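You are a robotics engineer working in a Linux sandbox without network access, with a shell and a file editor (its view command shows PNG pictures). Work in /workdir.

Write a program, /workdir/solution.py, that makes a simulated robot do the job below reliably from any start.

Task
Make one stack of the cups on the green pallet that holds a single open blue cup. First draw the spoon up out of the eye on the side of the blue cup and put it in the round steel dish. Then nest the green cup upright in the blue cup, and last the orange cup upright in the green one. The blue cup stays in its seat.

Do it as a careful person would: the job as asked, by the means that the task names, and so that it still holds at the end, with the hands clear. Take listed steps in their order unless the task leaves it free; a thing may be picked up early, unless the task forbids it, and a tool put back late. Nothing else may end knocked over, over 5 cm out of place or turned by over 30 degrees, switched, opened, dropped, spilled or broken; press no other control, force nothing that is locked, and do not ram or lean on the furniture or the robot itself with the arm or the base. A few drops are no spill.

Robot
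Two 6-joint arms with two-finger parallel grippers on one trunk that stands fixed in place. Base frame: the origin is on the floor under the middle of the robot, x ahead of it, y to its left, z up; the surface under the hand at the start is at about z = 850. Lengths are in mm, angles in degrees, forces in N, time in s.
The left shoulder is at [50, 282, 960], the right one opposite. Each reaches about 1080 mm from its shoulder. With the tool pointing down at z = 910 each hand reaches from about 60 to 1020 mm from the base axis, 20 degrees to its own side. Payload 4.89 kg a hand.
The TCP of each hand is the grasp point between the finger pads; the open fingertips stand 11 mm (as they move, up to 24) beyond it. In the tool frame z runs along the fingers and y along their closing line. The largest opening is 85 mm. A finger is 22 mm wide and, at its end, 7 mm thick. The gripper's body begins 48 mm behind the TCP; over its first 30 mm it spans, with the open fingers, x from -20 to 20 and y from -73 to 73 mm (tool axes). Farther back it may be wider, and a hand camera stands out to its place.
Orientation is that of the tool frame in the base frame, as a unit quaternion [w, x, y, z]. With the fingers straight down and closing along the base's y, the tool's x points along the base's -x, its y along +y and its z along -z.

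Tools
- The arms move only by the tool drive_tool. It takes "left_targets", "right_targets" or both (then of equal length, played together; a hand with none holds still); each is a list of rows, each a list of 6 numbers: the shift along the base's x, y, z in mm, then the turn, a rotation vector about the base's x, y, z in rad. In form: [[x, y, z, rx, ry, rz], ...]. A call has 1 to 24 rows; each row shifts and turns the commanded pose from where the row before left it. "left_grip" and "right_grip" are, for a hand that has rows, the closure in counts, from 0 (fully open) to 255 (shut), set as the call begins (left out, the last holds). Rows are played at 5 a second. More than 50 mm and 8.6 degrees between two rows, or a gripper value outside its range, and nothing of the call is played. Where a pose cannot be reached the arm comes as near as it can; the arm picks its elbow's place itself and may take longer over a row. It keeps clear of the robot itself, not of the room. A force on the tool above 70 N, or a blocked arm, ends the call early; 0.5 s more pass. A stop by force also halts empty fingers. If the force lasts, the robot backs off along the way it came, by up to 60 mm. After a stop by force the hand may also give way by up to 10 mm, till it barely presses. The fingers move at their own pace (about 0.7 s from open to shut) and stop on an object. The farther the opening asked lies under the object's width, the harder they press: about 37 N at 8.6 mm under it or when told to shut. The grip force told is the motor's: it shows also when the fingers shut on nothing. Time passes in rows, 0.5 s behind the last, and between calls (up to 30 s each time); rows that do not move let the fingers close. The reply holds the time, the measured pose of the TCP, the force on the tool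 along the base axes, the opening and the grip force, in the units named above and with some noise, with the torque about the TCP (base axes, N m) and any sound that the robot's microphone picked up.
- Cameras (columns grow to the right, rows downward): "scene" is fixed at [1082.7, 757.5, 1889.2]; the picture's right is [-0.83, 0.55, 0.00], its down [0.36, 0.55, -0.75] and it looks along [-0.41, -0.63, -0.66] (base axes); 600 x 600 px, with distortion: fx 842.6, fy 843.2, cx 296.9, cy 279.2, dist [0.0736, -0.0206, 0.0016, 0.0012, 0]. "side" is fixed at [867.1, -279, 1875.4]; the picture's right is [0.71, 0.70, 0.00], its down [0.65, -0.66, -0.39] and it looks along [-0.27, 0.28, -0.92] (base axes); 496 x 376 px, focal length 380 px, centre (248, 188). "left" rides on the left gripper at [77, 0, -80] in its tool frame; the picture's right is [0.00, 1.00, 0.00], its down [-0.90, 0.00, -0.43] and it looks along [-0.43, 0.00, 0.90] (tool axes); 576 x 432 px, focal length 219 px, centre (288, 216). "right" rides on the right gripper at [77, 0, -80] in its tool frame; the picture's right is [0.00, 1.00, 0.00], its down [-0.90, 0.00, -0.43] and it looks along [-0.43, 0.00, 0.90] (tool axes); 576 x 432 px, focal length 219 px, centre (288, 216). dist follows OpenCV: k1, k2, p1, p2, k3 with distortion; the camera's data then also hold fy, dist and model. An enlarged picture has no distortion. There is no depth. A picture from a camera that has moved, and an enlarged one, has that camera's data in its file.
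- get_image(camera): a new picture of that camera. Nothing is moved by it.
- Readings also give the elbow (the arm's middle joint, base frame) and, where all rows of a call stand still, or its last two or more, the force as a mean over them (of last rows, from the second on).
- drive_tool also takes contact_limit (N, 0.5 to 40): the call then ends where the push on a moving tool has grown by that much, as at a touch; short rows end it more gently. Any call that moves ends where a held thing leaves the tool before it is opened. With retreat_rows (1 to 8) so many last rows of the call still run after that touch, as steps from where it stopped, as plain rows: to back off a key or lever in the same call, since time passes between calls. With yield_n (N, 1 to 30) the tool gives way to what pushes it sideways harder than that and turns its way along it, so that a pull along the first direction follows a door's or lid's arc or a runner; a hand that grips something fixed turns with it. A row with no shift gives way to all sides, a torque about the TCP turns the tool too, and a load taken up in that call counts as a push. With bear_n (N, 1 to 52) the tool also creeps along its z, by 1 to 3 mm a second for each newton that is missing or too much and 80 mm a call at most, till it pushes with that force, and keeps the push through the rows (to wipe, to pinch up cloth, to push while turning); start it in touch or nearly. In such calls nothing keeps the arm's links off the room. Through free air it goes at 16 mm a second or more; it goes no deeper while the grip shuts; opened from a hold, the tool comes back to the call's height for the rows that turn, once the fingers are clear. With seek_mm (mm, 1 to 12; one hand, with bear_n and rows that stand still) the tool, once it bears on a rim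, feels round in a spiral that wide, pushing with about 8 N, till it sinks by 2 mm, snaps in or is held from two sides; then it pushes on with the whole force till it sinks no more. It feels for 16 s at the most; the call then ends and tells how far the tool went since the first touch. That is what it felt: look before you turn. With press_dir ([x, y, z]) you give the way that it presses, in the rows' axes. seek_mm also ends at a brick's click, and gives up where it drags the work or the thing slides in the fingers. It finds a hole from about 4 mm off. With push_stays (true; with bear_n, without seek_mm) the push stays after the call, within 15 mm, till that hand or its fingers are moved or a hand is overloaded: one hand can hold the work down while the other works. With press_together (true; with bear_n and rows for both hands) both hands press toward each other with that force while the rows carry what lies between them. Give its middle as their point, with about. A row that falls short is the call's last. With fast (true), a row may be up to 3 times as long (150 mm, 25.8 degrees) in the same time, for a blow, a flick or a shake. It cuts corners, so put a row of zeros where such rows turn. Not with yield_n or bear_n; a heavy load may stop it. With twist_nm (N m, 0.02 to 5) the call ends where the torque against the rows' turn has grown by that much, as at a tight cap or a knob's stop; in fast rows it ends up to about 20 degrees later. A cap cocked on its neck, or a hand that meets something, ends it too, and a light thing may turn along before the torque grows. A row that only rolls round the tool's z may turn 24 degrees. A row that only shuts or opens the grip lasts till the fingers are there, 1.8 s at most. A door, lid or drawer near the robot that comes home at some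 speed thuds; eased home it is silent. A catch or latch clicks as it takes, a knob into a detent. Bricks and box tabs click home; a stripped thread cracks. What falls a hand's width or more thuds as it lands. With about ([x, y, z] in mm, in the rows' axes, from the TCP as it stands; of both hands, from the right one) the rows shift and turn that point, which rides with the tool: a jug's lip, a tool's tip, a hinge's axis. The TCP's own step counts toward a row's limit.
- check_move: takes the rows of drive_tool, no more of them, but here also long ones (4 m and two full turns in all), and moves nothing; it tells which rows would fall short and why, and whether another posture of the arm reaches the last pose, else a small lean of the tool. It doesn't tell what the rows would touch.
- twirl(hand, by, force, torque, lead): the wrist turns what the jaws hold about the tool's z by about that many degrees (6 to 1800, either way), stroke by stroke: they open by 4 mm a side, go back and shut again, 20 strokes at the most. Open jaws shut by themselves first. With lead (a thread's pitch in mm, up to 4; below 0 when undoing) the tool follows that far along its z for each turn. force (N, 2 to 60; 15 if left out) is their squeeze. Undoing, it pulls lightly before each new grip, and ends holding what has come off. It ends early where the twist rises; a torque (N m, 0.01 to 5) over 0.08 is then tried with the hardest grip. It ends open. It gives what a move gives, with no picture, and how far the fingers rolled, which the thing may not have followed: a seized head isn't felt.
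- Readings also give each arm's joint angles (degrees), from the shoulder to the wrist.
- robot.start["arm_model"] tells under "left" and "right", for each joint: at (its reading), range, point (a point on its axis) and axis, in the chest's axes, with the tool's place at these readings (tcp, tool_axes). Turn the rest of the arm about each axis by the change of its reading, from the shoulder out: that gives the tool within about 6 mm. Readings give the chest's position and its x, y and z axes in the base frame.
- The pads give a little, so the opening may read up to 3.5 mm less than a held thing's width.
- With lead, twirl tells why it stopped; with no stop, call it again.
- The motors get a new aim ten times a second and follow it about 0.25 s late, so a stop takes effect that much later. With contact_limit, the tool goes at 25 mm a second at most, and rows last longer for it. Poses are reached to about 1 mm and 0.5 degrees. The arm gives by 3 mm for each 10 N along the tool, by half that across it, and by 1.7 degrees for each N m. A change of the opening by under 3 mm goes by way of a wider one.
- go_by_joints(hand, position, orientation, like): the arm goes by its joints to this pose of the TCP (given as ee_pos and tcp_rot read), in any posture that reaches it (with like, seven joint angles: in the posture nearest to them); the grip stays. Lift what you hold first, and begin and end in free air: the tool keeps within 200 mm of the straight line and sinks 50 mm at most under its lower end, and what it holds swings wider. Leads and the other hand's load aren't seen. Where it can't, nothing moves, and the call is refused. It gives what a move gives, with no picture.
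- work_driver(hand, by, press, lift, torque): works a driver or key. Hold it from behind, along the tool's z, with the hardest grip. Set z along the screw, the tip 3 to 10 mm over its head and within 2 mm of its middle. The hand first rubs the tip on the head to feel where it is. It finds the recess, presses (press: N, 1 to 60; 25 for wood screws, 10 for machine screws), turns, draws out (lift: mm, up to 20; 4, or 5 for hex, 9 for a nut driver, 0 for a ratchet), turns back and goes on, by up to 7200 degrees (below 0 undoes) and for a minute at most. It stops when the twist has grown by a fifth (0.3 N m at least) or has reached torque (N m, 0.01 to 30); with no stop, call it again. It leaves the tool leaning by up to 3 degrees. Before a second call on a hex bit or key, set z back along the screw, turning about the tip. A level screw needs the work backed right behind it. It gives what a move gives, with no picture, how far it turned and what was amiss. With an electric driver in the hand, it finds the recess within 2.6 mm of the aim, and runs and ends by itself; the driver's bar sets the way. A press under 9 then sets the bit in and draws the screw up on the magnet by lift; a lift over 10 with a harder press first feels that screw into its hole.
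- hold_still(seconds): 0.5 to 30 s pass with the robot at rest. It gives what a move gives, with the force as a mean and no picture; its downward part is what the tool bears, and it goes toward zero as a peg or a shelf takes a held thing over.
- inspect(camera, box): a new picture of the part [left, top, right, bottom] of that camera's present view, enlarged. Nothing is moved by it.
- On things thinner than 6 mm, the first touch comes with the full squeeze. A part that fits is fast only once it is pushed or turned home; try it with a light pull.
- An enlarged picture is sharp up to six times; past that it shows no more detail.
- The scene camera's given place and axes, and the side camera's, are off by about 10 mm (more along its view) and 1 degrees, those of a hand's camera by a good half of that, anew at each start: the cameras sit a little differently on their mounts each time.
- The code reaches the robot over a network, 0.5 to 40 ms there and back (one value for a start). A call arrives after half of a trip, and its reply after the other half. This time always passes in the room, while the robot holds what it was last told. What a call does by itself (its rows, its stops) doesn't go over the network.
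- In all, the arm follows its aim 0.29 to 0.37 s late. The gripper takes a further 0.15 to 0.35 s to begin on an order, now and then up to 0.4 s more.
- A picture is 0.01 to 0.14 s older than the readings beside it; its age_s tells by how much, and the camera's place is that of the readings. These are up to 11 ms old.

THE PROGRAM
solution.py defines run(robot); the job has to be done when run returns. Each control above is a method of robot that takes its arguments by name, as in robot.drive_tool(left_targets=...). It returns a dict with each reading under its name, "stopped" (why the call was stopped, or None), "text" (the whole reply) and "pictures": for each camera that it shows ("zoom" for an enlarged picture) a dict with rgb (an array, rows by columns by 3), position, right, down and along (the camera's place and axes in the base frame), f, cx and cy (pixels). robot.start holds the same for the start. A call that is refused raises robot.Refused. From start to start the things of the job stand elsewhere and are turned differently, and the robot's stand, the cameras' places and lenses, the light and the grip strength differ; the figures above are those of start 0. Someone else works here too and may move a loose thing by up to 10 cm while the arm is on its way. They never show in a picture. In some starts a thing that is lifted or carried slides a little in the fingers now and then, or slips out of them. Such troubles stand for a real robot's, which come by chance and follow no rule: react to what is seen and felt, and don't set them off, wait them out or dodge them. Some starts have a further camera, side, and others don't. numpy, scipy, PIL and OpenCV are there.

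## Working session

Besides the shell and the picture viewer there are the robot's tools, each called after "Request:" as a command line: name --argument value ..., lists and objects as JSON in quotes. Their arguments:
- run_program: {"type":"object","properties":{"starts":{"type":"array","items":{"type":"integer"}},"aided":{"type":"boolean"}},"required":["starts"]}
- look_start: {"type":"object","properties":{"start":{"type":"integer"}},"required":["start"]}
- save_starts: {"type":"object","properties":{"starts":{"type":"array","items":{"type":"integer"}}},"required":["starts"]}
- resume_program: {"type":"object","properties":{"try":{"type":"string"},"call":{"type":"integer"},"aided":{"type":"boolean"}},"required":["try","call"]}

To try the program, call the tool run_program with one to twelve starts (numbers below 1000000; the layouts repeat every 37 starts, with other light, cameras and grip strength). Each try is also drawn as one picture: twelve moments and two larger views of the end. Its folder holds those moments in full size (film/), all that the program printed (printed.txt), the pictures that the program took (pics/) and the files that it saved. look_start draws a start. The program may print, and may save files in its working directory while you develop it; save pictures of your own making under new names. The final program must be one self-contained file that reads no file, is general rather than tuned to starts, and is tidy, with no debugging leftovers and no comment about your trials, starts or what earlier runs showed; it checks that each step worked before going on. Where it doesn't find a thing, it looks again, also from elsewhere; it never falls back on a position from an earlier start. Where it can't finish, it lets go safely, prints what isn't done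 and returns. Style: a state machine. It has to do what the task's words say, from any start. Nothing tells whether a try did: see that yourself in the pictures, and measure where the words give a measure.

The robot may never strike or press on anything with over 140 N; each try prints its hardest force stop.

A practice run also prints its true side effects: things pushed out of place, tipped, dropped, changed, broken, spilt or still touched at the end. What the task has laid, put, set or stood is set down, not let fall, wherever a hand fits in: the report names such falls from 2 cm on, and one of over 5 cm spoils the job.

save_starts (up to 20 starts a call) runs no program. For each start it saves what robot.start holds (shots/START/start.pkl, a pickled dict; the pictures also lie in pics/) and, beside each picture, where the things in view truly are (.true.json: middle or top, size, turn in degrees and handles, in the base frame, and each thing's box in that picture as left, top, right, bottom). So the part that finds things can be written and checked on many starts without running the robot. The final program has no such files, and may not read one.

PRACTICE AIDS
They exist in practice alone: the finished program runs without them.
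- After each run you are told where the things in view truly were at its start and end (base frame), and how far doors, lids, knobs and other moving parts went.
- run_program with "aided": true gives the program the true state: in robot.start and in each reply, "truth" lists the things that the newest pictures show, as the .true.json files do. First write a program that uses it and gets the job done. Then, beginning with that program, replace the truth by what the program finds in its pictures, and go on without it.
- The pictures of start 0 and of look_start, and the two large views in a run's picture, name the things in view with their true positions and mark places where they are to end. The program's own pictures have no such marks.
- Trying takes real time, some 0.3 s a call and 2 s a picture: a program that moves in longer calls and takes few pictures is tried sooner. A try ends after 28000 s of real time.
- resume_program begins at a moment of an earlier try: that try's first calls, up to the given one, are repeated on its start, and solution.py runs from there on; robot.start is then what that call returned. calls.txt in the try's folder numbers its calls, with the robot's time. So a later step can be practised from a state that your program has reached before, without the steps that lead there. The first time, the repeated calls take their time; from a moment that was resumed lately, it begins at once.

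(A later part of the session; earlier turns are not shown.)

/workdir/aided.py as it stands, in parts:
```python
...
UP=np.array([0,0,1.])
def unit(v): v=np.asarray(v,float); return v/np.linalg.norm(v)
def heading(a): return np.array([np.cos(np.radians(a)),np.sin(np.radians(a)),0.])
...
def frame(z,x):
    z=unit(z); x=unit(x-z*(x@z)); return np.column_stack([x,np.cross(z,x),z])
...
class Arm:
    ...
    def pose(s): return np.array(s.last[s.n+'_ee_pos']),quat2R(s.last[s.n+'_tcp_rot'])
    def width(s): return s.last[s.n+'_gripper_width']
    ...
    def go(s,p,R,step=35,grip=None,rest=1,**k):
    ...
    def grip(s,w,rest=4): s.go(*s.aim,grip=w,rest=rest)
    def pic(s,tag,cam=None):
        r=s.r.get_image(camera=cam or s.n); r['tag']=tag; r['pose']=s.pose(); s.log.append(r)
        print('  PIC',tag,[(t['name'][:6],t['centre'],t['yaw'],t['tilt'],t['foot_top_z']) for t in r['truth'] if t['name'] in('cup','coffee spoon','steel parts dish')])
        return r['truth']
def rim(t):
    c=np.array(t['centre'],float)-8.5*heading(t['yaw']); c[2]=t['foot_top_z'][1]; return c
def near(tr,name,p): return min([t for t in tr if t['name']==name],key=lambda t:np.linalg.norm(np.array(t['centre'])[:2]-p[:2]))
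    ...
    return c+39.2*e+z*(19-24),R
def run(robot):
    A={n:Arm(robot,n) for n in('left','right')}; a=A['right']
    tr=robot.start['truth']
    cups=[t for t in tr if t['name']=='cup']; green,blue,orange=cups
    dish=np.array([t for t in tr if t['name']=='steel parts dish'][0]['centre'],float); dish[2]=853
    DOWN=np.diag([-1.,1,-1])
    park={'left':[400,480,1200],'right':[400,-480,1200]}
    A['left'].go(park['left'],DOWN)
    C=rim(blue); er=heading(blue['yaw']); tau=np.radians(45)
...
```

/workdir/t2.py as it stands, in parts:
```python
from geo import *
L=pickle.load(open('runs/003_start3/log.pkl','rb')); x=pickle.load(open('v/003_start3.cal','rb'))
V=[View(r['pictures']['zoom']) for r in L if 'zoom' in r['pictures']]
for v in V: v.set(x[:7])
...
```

```bash
cd /workdir; cut -c1-330 runs/004_start3/printed.txt | head -56; cat > sheet.py <<'E'
import pickle,sys,cv2,numpy as np
L=pickle.load(open(sys.argv[1]+'/log.pkl','rb'))
a,b=int(sys.argv[2]),int(sys.argv[3])
ims=[]
for r in L[a:b]:
    im=list(r['pictures'].values())[0]['rgb'][:,:,::-1].copy()
    t=np.zeros((432,576,3),np.uint8); sc=min(432/im.shape[0],576/im.shape[1]); im=cv2.resize(im,(int(im.shape[1]*sc),int(im.shape[0]*sc))); t[:im.shape[0],:im.shape[1]]=im
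    cv2.putText(t,r.get('tag',''),(5,20),0,.7,(0,255,255),2); ims.append(t)
while len(ims)%3: ims.append(ims[0]*0)
cv2.imwrite('v/a.png',np.vstack([np.hstack(ims[i:i+3]) for i in range(0,len(ims),3)]))
E
python3 sheet.py runs/004_start3 0 12
```

```text
left t 2.6 [ 400.  480. 1200.] err [ 0.5 -0.5 -1.9] 0.11 stop None w 85.2 0.1 F [-0.7, 0.1, 1.5] [ 33. 529.  33.] [-32.8, -22.6, 0.0, 99.7, 77.0, 89.9, -32.8] []
right t 6.5 [ 670.  -63. 1090.] err [ 0.9 -1.1 -0.1] 0.23 stop None w 48.4 0.0 F [0.2, 0.1, 0.3] [  5. 570. -69.] [5.1, 17.6, 0.0, 91.7, 124.0, 46.8, -69.2] []
right t 7.9 [ 673.  -50. 1016.] err [-0.2 -2.2 -2.1] 0.23 stop None w 47.8 0.1 F [0.6, -1.1, -0.3] [  7. 544. -67.] [6.3, 22.7, 0.0, 97.1, 135.7, 47.2, -67.5] []
  PIC pre [('coffee', [679.0, -7.0, 942.0], -24.0, 90, [886.0, 999.0]), ('steel ', [446.0, -271.0, 871.0], -67.0, 0, [850.0, 892.0]), ('cup', [362.0, 17.0, 898.0], -21.0, 0, [850.0, 945.0]), ('cup', [687.0, 32.0, 925.0], -100.0, 0, [877.0, 973.0]), ('cup', [412.0, 367.0, 898.0], 112.0, 0, [850.0, 945.0])]
right t 10.3 [678. -22. 988.] err [-0.  -0.  -0.8] 0.13 stop None w 47.8 0.1 F [0.6, -0.1, -0.4] [  9. 548. -64.] [9.1, 26.9, 0.0, 96.1, 141.2, 48.0, -63.9] []
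  PIC at [('coffee', [679.0, -7.0, 942.0], -24.0, 90, [886.0, 999.0]), ('steel ', [446.0, -271.0, 871.0], -67.0, 0, [850.0, 892.0]), ('cup', [362.0, 17.0, 898.0], -21.0, 0, [850.0, 945.0]), ('cup', [687.0, 32.0, 925.0], -100.0, 0, [877.0, 973.0]), ('cup', [412.0, 367.0, 898.0], 112.0, 0, [850.0, 945.0])]
right t 12.6 [678. -22. 988.] err [-0.  -0.2 -0.7] 0.23 stop None w 29.1 23.5 F [-1.1, -0.9, 0.3] [  9. 548. -64.] [9.0, 26.9, 0.0, 96.1, 141.2, 48.0, -63.9] []
  PIC gripped [('coffee', [680.0, -7.0, 942.0], -10.0, 90, [886.0, 999.0]), ('steel ', [446.0, -271.0, 871.0], -67.0, 0, [850.0, 892.0]), ('cup', [362.0, 17.0, 898.0], -21.0, 0, [850.0, 945.0]), ('cup', [687.0, 32.0, 925.0], -100.0, 0, [877.0, 973.0]), ('cup', [412.0, 367.0, 898.0], 112.0, 0, [850.0, 945.0])]
right t 15.3 [ 676.  -29. 1027.] err [ 0.2 -1.  -0.1] 0.23 stop None w 29.1 23.9 F [-1.0, 0.1, 0.0] [  8. 558. -65.] [8.3, 23.5, 0.0, 94.2, 135.4, 47.7, -64.9] []
  PIC half [('coffee', [679.0, -15.0, 982.0], -10.0, 90, [926.0, 1039.0]), ('steel ', [446.0, -271.0, 871.0], -67.0, 0, [850.0, 892.0]), ('cup', [362.0, 17.0, 898.0], -21.0, 0, [850.0, 945.0]), ('cup', [687.0, 32.0, 925.0], -100.0, 0, [877.0, 973.0]), ('cup', [412.0, 367.0, 898.0], 112.0, 0, [850.0, 945.0])]
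right t 18.3 [ 675.  -38. 1076.] err [ 1.6 -0.4 -0.7] 0.23 stop None w 29.1 23.5 F [-0.6, -0.3, -0.9] [  8. 574. -66.] [7.5, 20.3, 0.0, 90.9, 128.1, 47.5, -65.9] []
  PIC out [('coffee', [678.0, -24.0, 1031.0], -10.0, 90, [974.0, 1087.0]), ('steel ', [446.0, -271.0, 871.0], -67.0, 0, [850.0, 892.0]), ('cup', [362.0, 17.0, 898.0], -21.0, 0, [850.0, 945.0]), ('cup', [687.0, 32.0, 925.0], -100.0, 0, [877.0, 973.0]), ('cup', [412.0, 367.0, 898.0], 112.0, 0, [850.0, 945.0])]
  PIC out [('coffee', [678.0, -24.0, 1031.0], -10.0, 90, [974.0, 1087.0]), ('steel ', [446.0, -271.0, 871.0], -67.0, 0, [850.0, 892.0]), ('cup', [362.0, 17.0, 898.0], -21.0, 0, [850.0, 945.0]), ('cup', [687.0, 32.0, 925.0], -100.0, 0, [877.0, 973.0]), ('cup', [412.0, 367.0, 898.0], 112.0, 0, [850.0, 945.0])]
right t 21.7 [ 409. -285. 1032.] err [184.5 170.   30.3] 165.97 stop stopped in row 14 (right hand): the held thing left the tool; the commanded pose is now the measured one w 0.0 19.3 F [-0.1, 0.9, 0.5] [ -7. 305. 154.] [19.0, 6.5, 0.0, 104.4, 134.8, 94.7, 12.0] ['heard: thud']
  PIC over [('coffee', [630.0, -140.0, 853.0], -64.0, 174, [838.0, 869.0]), ('steel ', [446.0, -271.0, 871.0], -67.0, 0, [850.0, 892.0]), ('cup', [362.0, 17.0, 898.0], -21.0, 0, [850.0, 945.0]), ('cup', [687.0, 32.0, 925.0], -100.0, 0, [877.0, 973.0]), ('cup', [412.0, 367.0, 898.0], 112.0, 0, [850.0, 945.0])]
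right t 28.6 [ 409. -285.  922.] err [ 1.4 -1.1 -0.2] 0.45 stop None w 0.0 19.1 F [-0.1, -0.9, 0.9] [ -7. 218. 154.] [-7.3, -20.7, 0.0, 149.4, 148.4, 79.8, 153.8] []
  PIC low [('coffee', [630.0, -140.0, 853.0], -64.0, 174, [838.0, 869.0]), ('steel ', [446.0, -271.0, 871.0], -67.0, 0, [850.0, 892.0]), ('cup', [362.0, 17.0, 898.0], -21.0, 0, [850.0, 945.0]), ('cup', [687.0, 32.0, 925.0], -100.0, 0, [877.0, 973.0]), ('cup', [412.0, 367.0, 898.0], 112.0, 0, [850.0, 945.0])]
right t 31.9 [ 409. -285.  882.] err [ 1.1 -0.1  8.2] 0.34 stop stopped in row 14 (right hand): the force on the tool changed by as much as was asked; the commanded pose now lies on the row's line, as far along as the tool got w 0.0 19.5 F [0.2, -0.4, 0.7] [ -7. 192. 154.] [-7.1, -14.6, 0.0, 152.4, 157.4, 79.9, 153.9] []
  PIC down [('coffee', [630.0, -140.0, 853.0], -64.0, 174, [838.0, 869.0]), ('steel ', [446.0, -271.0, 871.0], -67.0, 0, [850.0, 892.0]), ('cup', [362.0, 17.0, 898.0], -21.0, 0, [850.0, 945.0]), ('cup', [687.0, 32.0, 925.0], -100.0, 0, [877.0, 973.0]), ('cup', [412.0, 367.0, 898.0], 112.0, 0, [850.0, 945.0])]
  PIC down [('coffee', [630.0, -140.0, 853.0], -64.0, 174, [838.0, 869.0]), ('steel ', [446.0, -271.0, 871.0], -67.0, 0, [850.0, 892.0]), ('cup', [362.0, 17.0, 898.0], -21.0, 0, [850.0, 945.0]), ('cup', [687.0, 32.0, 925.0], -100.0, 0, [877.0, 973.0]), ('cup', [412.0, 367.0, 898.0], 112.0, 0, [850.0, 945.0])]
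right t 34.4 [ 410. -286.  890.] err [0. 0. 0.] 0.0 stop None w 39.9 0.0 F [0.2, 0.4, -0.5] [ -7. 197. 154.] [-7.1, -14.6, 0.0, 152.4, 157.4, 79.9, 153.9] []
right t 36.0 [ 388. -294.  938.] err [ 1.1  0.2 -1.4] 0.19 stop None w 39.9 0.0 F [0.3, -0.1, 0.1] [-10. 213. 151.] [-9.8, -28.7, 0.0, 150.2, 140.6, 78.7, 150.9] []
  PIC released [('coffee', [630.0, -140.0, 853.0], -64.0, 174, [838.0, 869.0]), ('steel ', [446.0, -271.0, 871.0], -67.0, 0, [850.0, 892.0]), ('cup', [362.0, 17.0, 898.0], -21.0, 0, [850.0, 945.0]), ('cup', [687.0, 32.0, 925.0], -100.0, 0, [877.0, 973.0]), ('cup', [412.0, 367.0, 898.0], 112.0, 0, [850.0, 945.0])]
right t 37.9 [ 409. -285. 1102.] err [-0.8  0.  -0.8] 0.19 stop None w 39.9 0.0 F [0.2, 0.1, -0.2] [ -7. 367. 154.] [-7.3, -33.9, 0.0, 126.9, 112.5, 79.6, 153.4] []
right t 43.3 [ 400. -480. 1200.] err [-1.  -0.7 -0.1] 0.36 stop None w 39.9 0.1 F [0.9, 0.5, 0.3] [-33. 529. -33.] [-33.1, -22.8, 0.0, 99.5, 76.8, 90.0, -33.4] []
left t 47.5 [ 320.   41. 1100.] err [ 0.2  0.8 -2.8] 0.38 stop None w 26.1 0.0 F [-0.1, 0.6, -0.1] [-39. 477.  82.] [39.3, -11.0, 0.0, 109.0, 106.3, 91.4, -82.2] []
left t 49.0 [ 312.   45. 1009.] err [ 0.5 -0.9 -2.1] 0.23 stop None w 26.1 0.0 F [0.5, 0.1, 0.1] [-39. 405.  82.] [39.6, -8.5, 0.0, 120.7, 120.5, 91.4, -81.8] []
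  PIC precup [('coffee', [630.0, -140.0, 853.0], -64.0, 174, [838.0, 869.0]), ('steel ', [446.0, -271.0, 871.0], -67.0, 0, [850.0, 892.0]), ('cup', [362.0, 17.0, 898.0], -21.0, 0, [850.0, 945.0]), ('cup', [687.0, 32.0, 925.0], -100.0, 0, [877.0, 973.0]), ('cup', [412.0, 367.0, 898.0], 112.0, 0, [850.0, 945.0])]
left t 52.2 [320.  41. 950.] err [ 0.2  0.3 -1.6] 0.23 stop None w 26.1 0.1 F [-0.1, 0.1, -0.1] [-39. 375.  82.] [39.3, -3.1, 0.0, 125.7, 130.9, 91.4, -82.1] []
left t 54.4 [320.  41. 950.] err [ 0.2  0.3 -1.4] 0.23 stop None w 4.3 21.3 F [0.3, -0.2, 1.3] [-39. 375.  82.] [39.3, -3.1, 0.0, 125.7, 130.9, 91.4, -82.1] []
  PIC pinched [('coffee', [630.0, -140.0, 853.0], -64.0, 174, [838.0, 869.0]), ('steel ', [446.0, -271.0, 871.0], -67.0, 0, [850.0, 892.0]), ('cup', [361.0, 18.0, 898.0], -21.0, 0, [850.0, 946.0]), ('cup', [687.0, 32.0, 925.0], -100.0, 0, [877.0, 973.0]), ('cup', [412.0, 367.0, 898.0], 112.0, 0, [850.0, 945.0])]
left t 55.9 [320.  41. 980.] err [-0.8 -0.3 -2.1] 0.23 stop None w 4.3 21.7 F [0.5, -0.5, -1.2] [-39. 393.  82.] [39.5, -5.5, 0.0, 122.9, 125.7, 91.4, -81.9] []
  PIC lifted [('coffee', [630.0, -140.0, 853.0], -64.0, 174, [838.0, 869.0]), ('steel ', [446.0, -271.0, 871.0], -67.0, 0, [850.0, 892.0]), ('cup', [361.0, 17.0, 923.0], -20.0, 0, [875.0, 971.0]), ('cup', [687.0, 32.0, 925.0], -100.0, 0, [877.0, 973.0]), ('cup', [412.0, 367.0, 898.0], 112.0, 0, [850.0, 945.0])]
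left t 58.0 [ 320.   41. 1110.] err [ 0.   0.6 -2.3] 0.23 stop None w 4.3 21.3 F [0.4, 0.4, -1.5] [-39. 484.  82.] [39.3, -11.2, 0.0, 107.6, 104.7, 91.4, -82.1] []
left t 61.6 [ 643.   68. 1078.] err [ 1.1  0.1 -3.3] 0.25 stop None w 4.3 20.5 F [-0.1, -0.2, 0.1] [-18. 596. 102.] [18.4, 16.3, 0.0, 86.7, 119.1, 86.2, -102.4] []
  PIC above [('coffee', [630.0, -140.0, 853.0], -64.0, 174, [838.0, 869.0]), ('steel ', [446.0, -271.0, 871.0], -67.0, 0, [850.0, 892.0]), ('cup', [693.0, 40.0, 1021.0], -20.0, 8, [965.0, 1076.0]), ('cup', [687.0, 32.0, 925.0], -100.0, 0, [877.0, 973.0]), ('cup', [412.0, 367.0, 898.0], 112.0, 0, [850.0, 945.0])]
left t 63.5 [ 654.   61. 1047.] err [ 0.1  1.  -2.4] 0.17 stop None w 4.3 20.7 F [-0.3, 0.0, -0.2] [-19. 629. 102.] [19.2, 22.4, 0.0, 79.9, 110.7, 88.1, -101.9] []
left t 65.9 [ 654.   61. 1010.] err [0.8 1.2 2.5] 0.17 stop stopped in row 9 (left hand): the force on the tool changed by as much as was asked; the commanded pose now lies on the row's line, as far along as the tool got w 4.3 21.6 F [-0.3, 0.3, 0.5] [-19. 611. 102.] [19.2, 23.6, 0.0, 83.1, 115.1, 88.1, -101.9] []
  PIC in [('coffee', [630.0, -140.0, 853.0], -64.0, 174, [838.0, 869.0]), ('steel ', [446.0, -271.0, 871.0], -67.0, 0, [850.0, 892.0]), ('cup', [698.0, 38.0, 951.0], -20.0, 0, [903.0, 999.0]), ('cup', [688.0, 33.0, 925.0], -100.0, 0, [877.0, 973.0]), ('cup', [412.0, 367.0, 898.0], 112.0, 0, [850.0, 945.0])]
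left t 67.2 [654.  61. 996.] err [ 0.6  1.2 16.4] 0.31 stop stopped in row 3 (left hand): the force on the tool changed by as much as was asked; the commanded pose now lies on the row's line, as far along as the tool got w 4.3 21.0 F [-0.1, 0.2, -0.1] [-19. 605. 102.] [19.2, 23.5, 0.0, 83.2, 115.2, 88.1, -101.9] []
  PIC touch [('coffee', [630.0, -140.0, 853.0], -64.0, 174, [838.0, 869.0]), ('steel ', [446.0, -271.0, 871.0], -67.0, 0, [850.0, 892.0]), ('cup', [698.0, 38.0, 951.0], -20.0, 0, [903.0, 999.0]), ('cup', [688.0, 33.0, 925.0], -100.0, 0, [877.0, 973.0]), ('cup', [412.0, 367.0, 898.0], 112.0, 0, [850.0, 945.0])]
touch at [ 0.61025008  1.17902188 10.35492068]
left t 69.2 [ 655.   62. 1012.] err [0. 0. 0.] 0.1 stop None w 20.0 0.1 F [-0.2, -0.4, 0.5] [-19. 611. 102.] [19.2, 23.5, 0.0, 83.2, 115.2, 88.1, -101.9] []
left t 71.0 [ 650.   65. 1047.] err [ 0.2 -0.1 -0. ] 0.28 stop None w 20.0 0.1 F [0.2, -0.4, -0.2] [-19. 624. 102.] [19.1, 21.7, 0.0, 80.7, 110.8, 88.1, -102.0] []
  PIC nested [('coffee', [630.0, -140.0, 853.0], -64.0, 174, [838.0, 869.0]), ('steel ', [446.0, -271.0, 871.0], -67.0, 0, [850.0, 892.0]), ('cup', [698.0, 38.0, 951.0], -20.0, 0, [903.0, 998.0]), ('cup', [688.0, 33.0, 925.0], -100.0, 0, [877.0, 973.0]), ('cup', [412.0, 367.0, 898.0], 112.0, 0, [850.0, 945.0])]
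left t 72.5 [ 582.  106. 1087.] err [-0.2  0.5  0.7] 0.28 stop None w 20.0 0.1 F [-0.3, -0.5, 0.1] [-17. 578. 104.] [17.4, 9.6, 0.0, 90.2, 108.2, 87.8, -103.7] []
left t 79.2 [ 378.  374. 1100.] err [2.2 0.3 0.3] 0.11 stop None w 25.9 0.1 F [-1.4, 0.1, -0.8] [ 21. 399. -48.] [-21.1, -33.6, 0.0, 121.4, 94.0, 84.3, 48.1] []
left t 80.6 [ 370.  377. 1009.] err [0.4 1.1 0.2] 0.15 stop None w 25.9 0.1 F [0.8, -0.6, 0.6] [ 23. 313. -47.] [-22.7, -34.5, 0.0, 135.0, 106.6, 84.1, 46.4] []
  PIC precup [('coffee', [630.0, -140.0, 853.0], -64.0, 174, [838.0, 869.0]), ('steel ', [446.0, -271.0, 871.0], -67.0, 0, [850.0, 892.0]), ('cup', [698.0, 38.0, 951.0], -20.0, 0, [903.0, 998.0]), ('cup', [688.0, 33.0, 925.0], -100.0, 0, [877.0, 973.0]), ('cup', [412.0, 367.0, 898.0], 112.0, 0, [850.0, 945.0])]
left t 83.8 [378. 374. 950.] err [ 1.3 -0.6 -0.1] 0.15 stop None w 25.9 0.1 F [-0.2, -0.1, -0.2] [ 21. 267. -48.] [-20.9, -28.8, 0.0, 141.9, 119.4, 84.3, 48.2] []
left t 86.1 [378. 374. 950.] err [ 1.3 -0.7 -0.3] 0.15 stop None w 5.2 21.6 F [-0.3, -0.5, 0.6] [ 21. 267. -48.] [-20.9, -28.7, 0.0, 141.9, 119.4, 84.3, 48.2] []
  PIC pinched [('coffee', [630.0, -140.0, 853.0], -64.0, 174, [838.0, 869.0]), ('steel ', [446.0, -271.0, 871.0], -67.0, 0, [850.0, 892.0]), ('cup', [698.0, 38.0, 951.0], -20.0, 0, [903.0, 998.0]), ('cup', [688.0, 33.0, 925.0], -100.0, 0, [877.0, 973.0]), ('cup', [413.0, 367.0, 898.0], 113.0, 0, [850.0, 946.0])]
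left t 87.5 [378. 374. 980.] err [ 1.1 -0.2  0.1] 0.15 stop None w 5.2 21.4 F [-0.6, -0.1, -0.3] [ 21. 292. -48.] [-21.0, -31.0, 0.0, 138.1, 113.4, 84.3, 48.2] []
  PIC lifted [('coffee', [630.0, -140.0, 853.0], -64.0, 174, [838.0, 869.0]), ('steel ', [446.0, -271.0, 871.0], -67.0, 0, [850.0, 892.0]), ('cup', [698.0, 38.0, 951.0], -20.0, 0, [903.0, 998.0]), ('cup', [688.0, 33.0, 925.0], -100.0, 0, [877.0, 973.0]), ('cup', [412.0, 367.0, 928.0], 113.0, 0, [880.0, 976.0])]
left t 89.6 [ 378.  374. 1110.] err [-0.2 -0.   0.2] 0.15 stop None w 5.2 22.1 F [0.2, -1.1, 0.2] [ 21. 408. -48.] [-21.1, -33.8, 0.0, 120.0, 92.3, 84.3, 48.0] []
left t 93.8 [ 643.   68. 1102.] err [ 2.7 -1.2  2.3] 0.28 stop None w 4.7 21.6 F [-0.3, 0.4, -1.1] [-18. 609. -78.] [18.5, 16.0, 0.0, 82.7, 114.6, 86.4, 78.0] []
```

View /workdir/v/a.png

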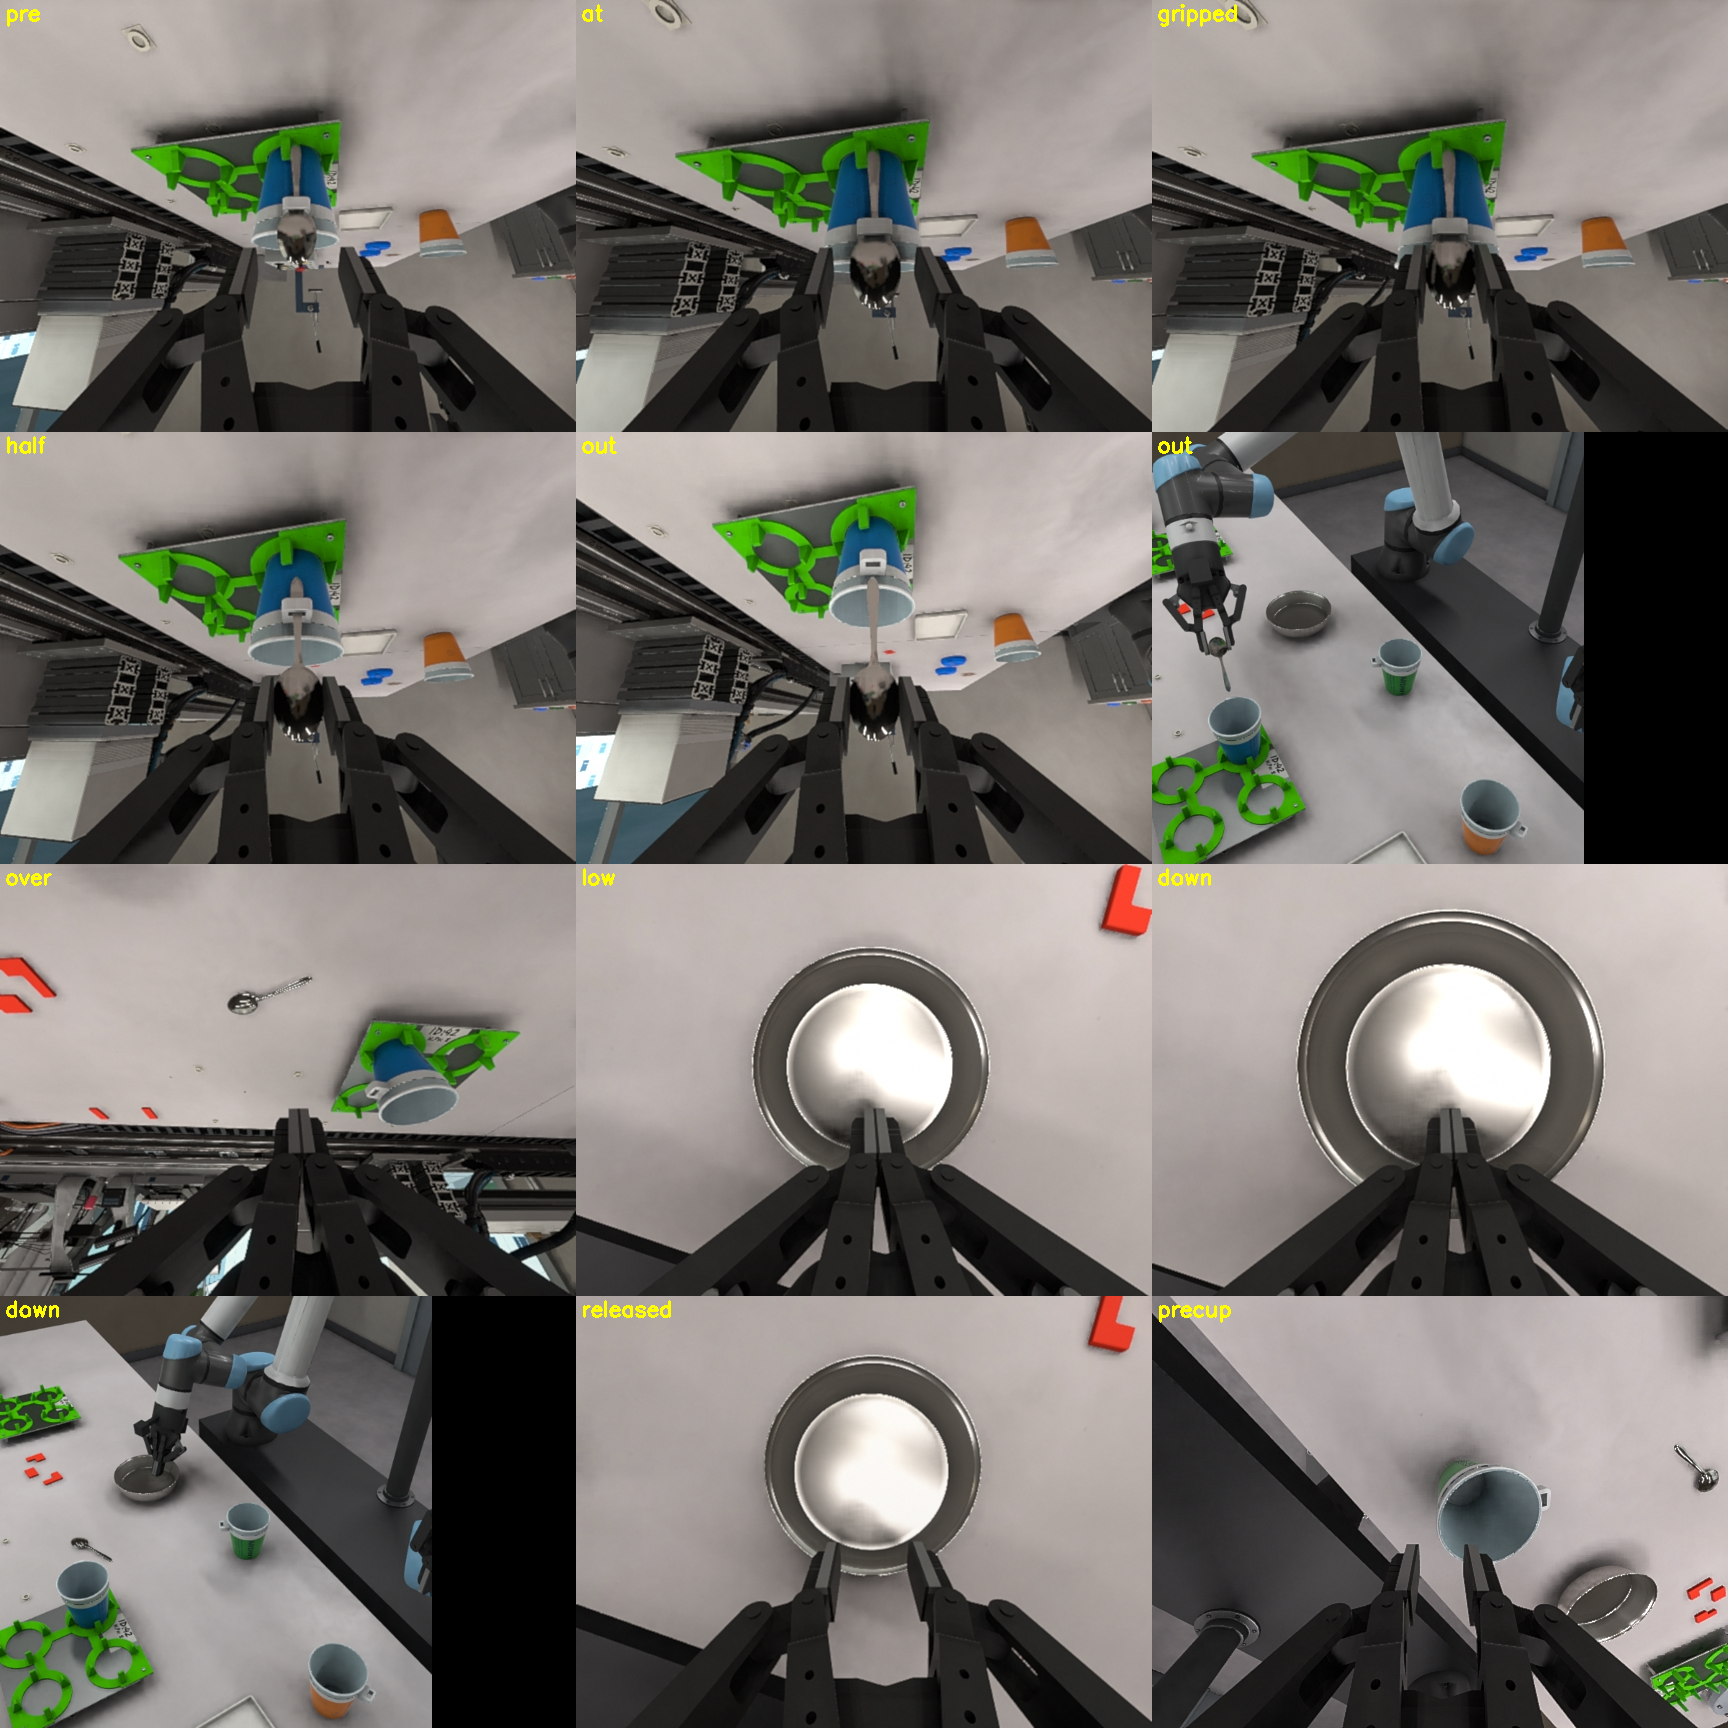

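```bash
cd /workdir; cat > exp2.py <<'E'
def run(robot):
    A={n:Arm(robot,n) for n in('left','right')}; a=A['right']
    tr=robot.start['truth']
    cups=[t for t in tr if t['name']=='cup']; green,blue,orange=cups
    dish=np.array([t for t in tr if t['name']=='steel parts dish'][0]['centre'],float); dish[2]=853
    DOWN=np.diag([-1.,1,-1])
    park={'left':[400,480,1200],'right':[400,-480,1200]}
    A['left'].go(park['left'],DOWN)
    def sp(tag):
        t=[t for t in a.pic(tag) if t['name']=='coffee spoon'][0]; p,R=a.pose()
        print('SPOON',tag,np.round((np.array(t['centre'])-p)@R,1),t['centre'],t['tilt'],a.width())
    def spoon():
        C=rim(blue); er=heading(blue['yaw']); tau=np.radians(35)
        z=-(np.sin(tau)*er+np.cos(tau)*UP); R=frame(z,er)
        G=C+51.5*er+3*UP; P=G+z*(14-23.3)+R[:,0]*3
        a.go(P-z*60+UP*60,R,grip=48); a.go(P-z*40,R);  a.go(P,R,step=8,contact_limit=6)
        a.grip(0); sp('gripped')
        d=unit(UP+0.188*er)
        a.go(P+d*90,R,step=5); sp('out')
        if a.width()<2: return
        e=-er; el=np.radians(72)
        z2=-(np.cos(el)*e+np.sin(el)*UP); R2=frame(z2,-e)
        G2=dish+32*e+UP*18; P2=G2+z2*(14-23.3)+R2[:,0]*3
        a.go(P2+UP*190,R,step=30); sp('over')
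        if a.width()<2: return
        a.go(P2+UP*110,R2); sp('turned')
        if a.width()<2: return
        t=a.pic('dish')
        dish[:2]=near(t,'steel parts dish',dish)['centre'][:2]; G2=dish+32*e+UP*18; P2=G2+z2*(14-23.3)+R2[:,0]*3
        a.go(P2+UP*40,R2); a.go(P2-UP*3,R2,step=3,contact_limit=5); sp('down'); print('DOWN',a.pose()[0]-P2)
        a.grip(40); a.go(P2-z2*60,R2,step=15); sp('released')
    spoon()
    p,R=a.pose(); a.go(p+UP*60,R)
    pickle.dump(A['right'].log+A['left'].log,open('log.pkl','wb'))
E
python3 - <<'E'
s=open('/workdir/aided.py').read(); open('/workdir/head.py','w').write(s[:s.index('def run(robot)')])
E
cat head.py exp2.py > solution.py
```

```text
(no output)
```

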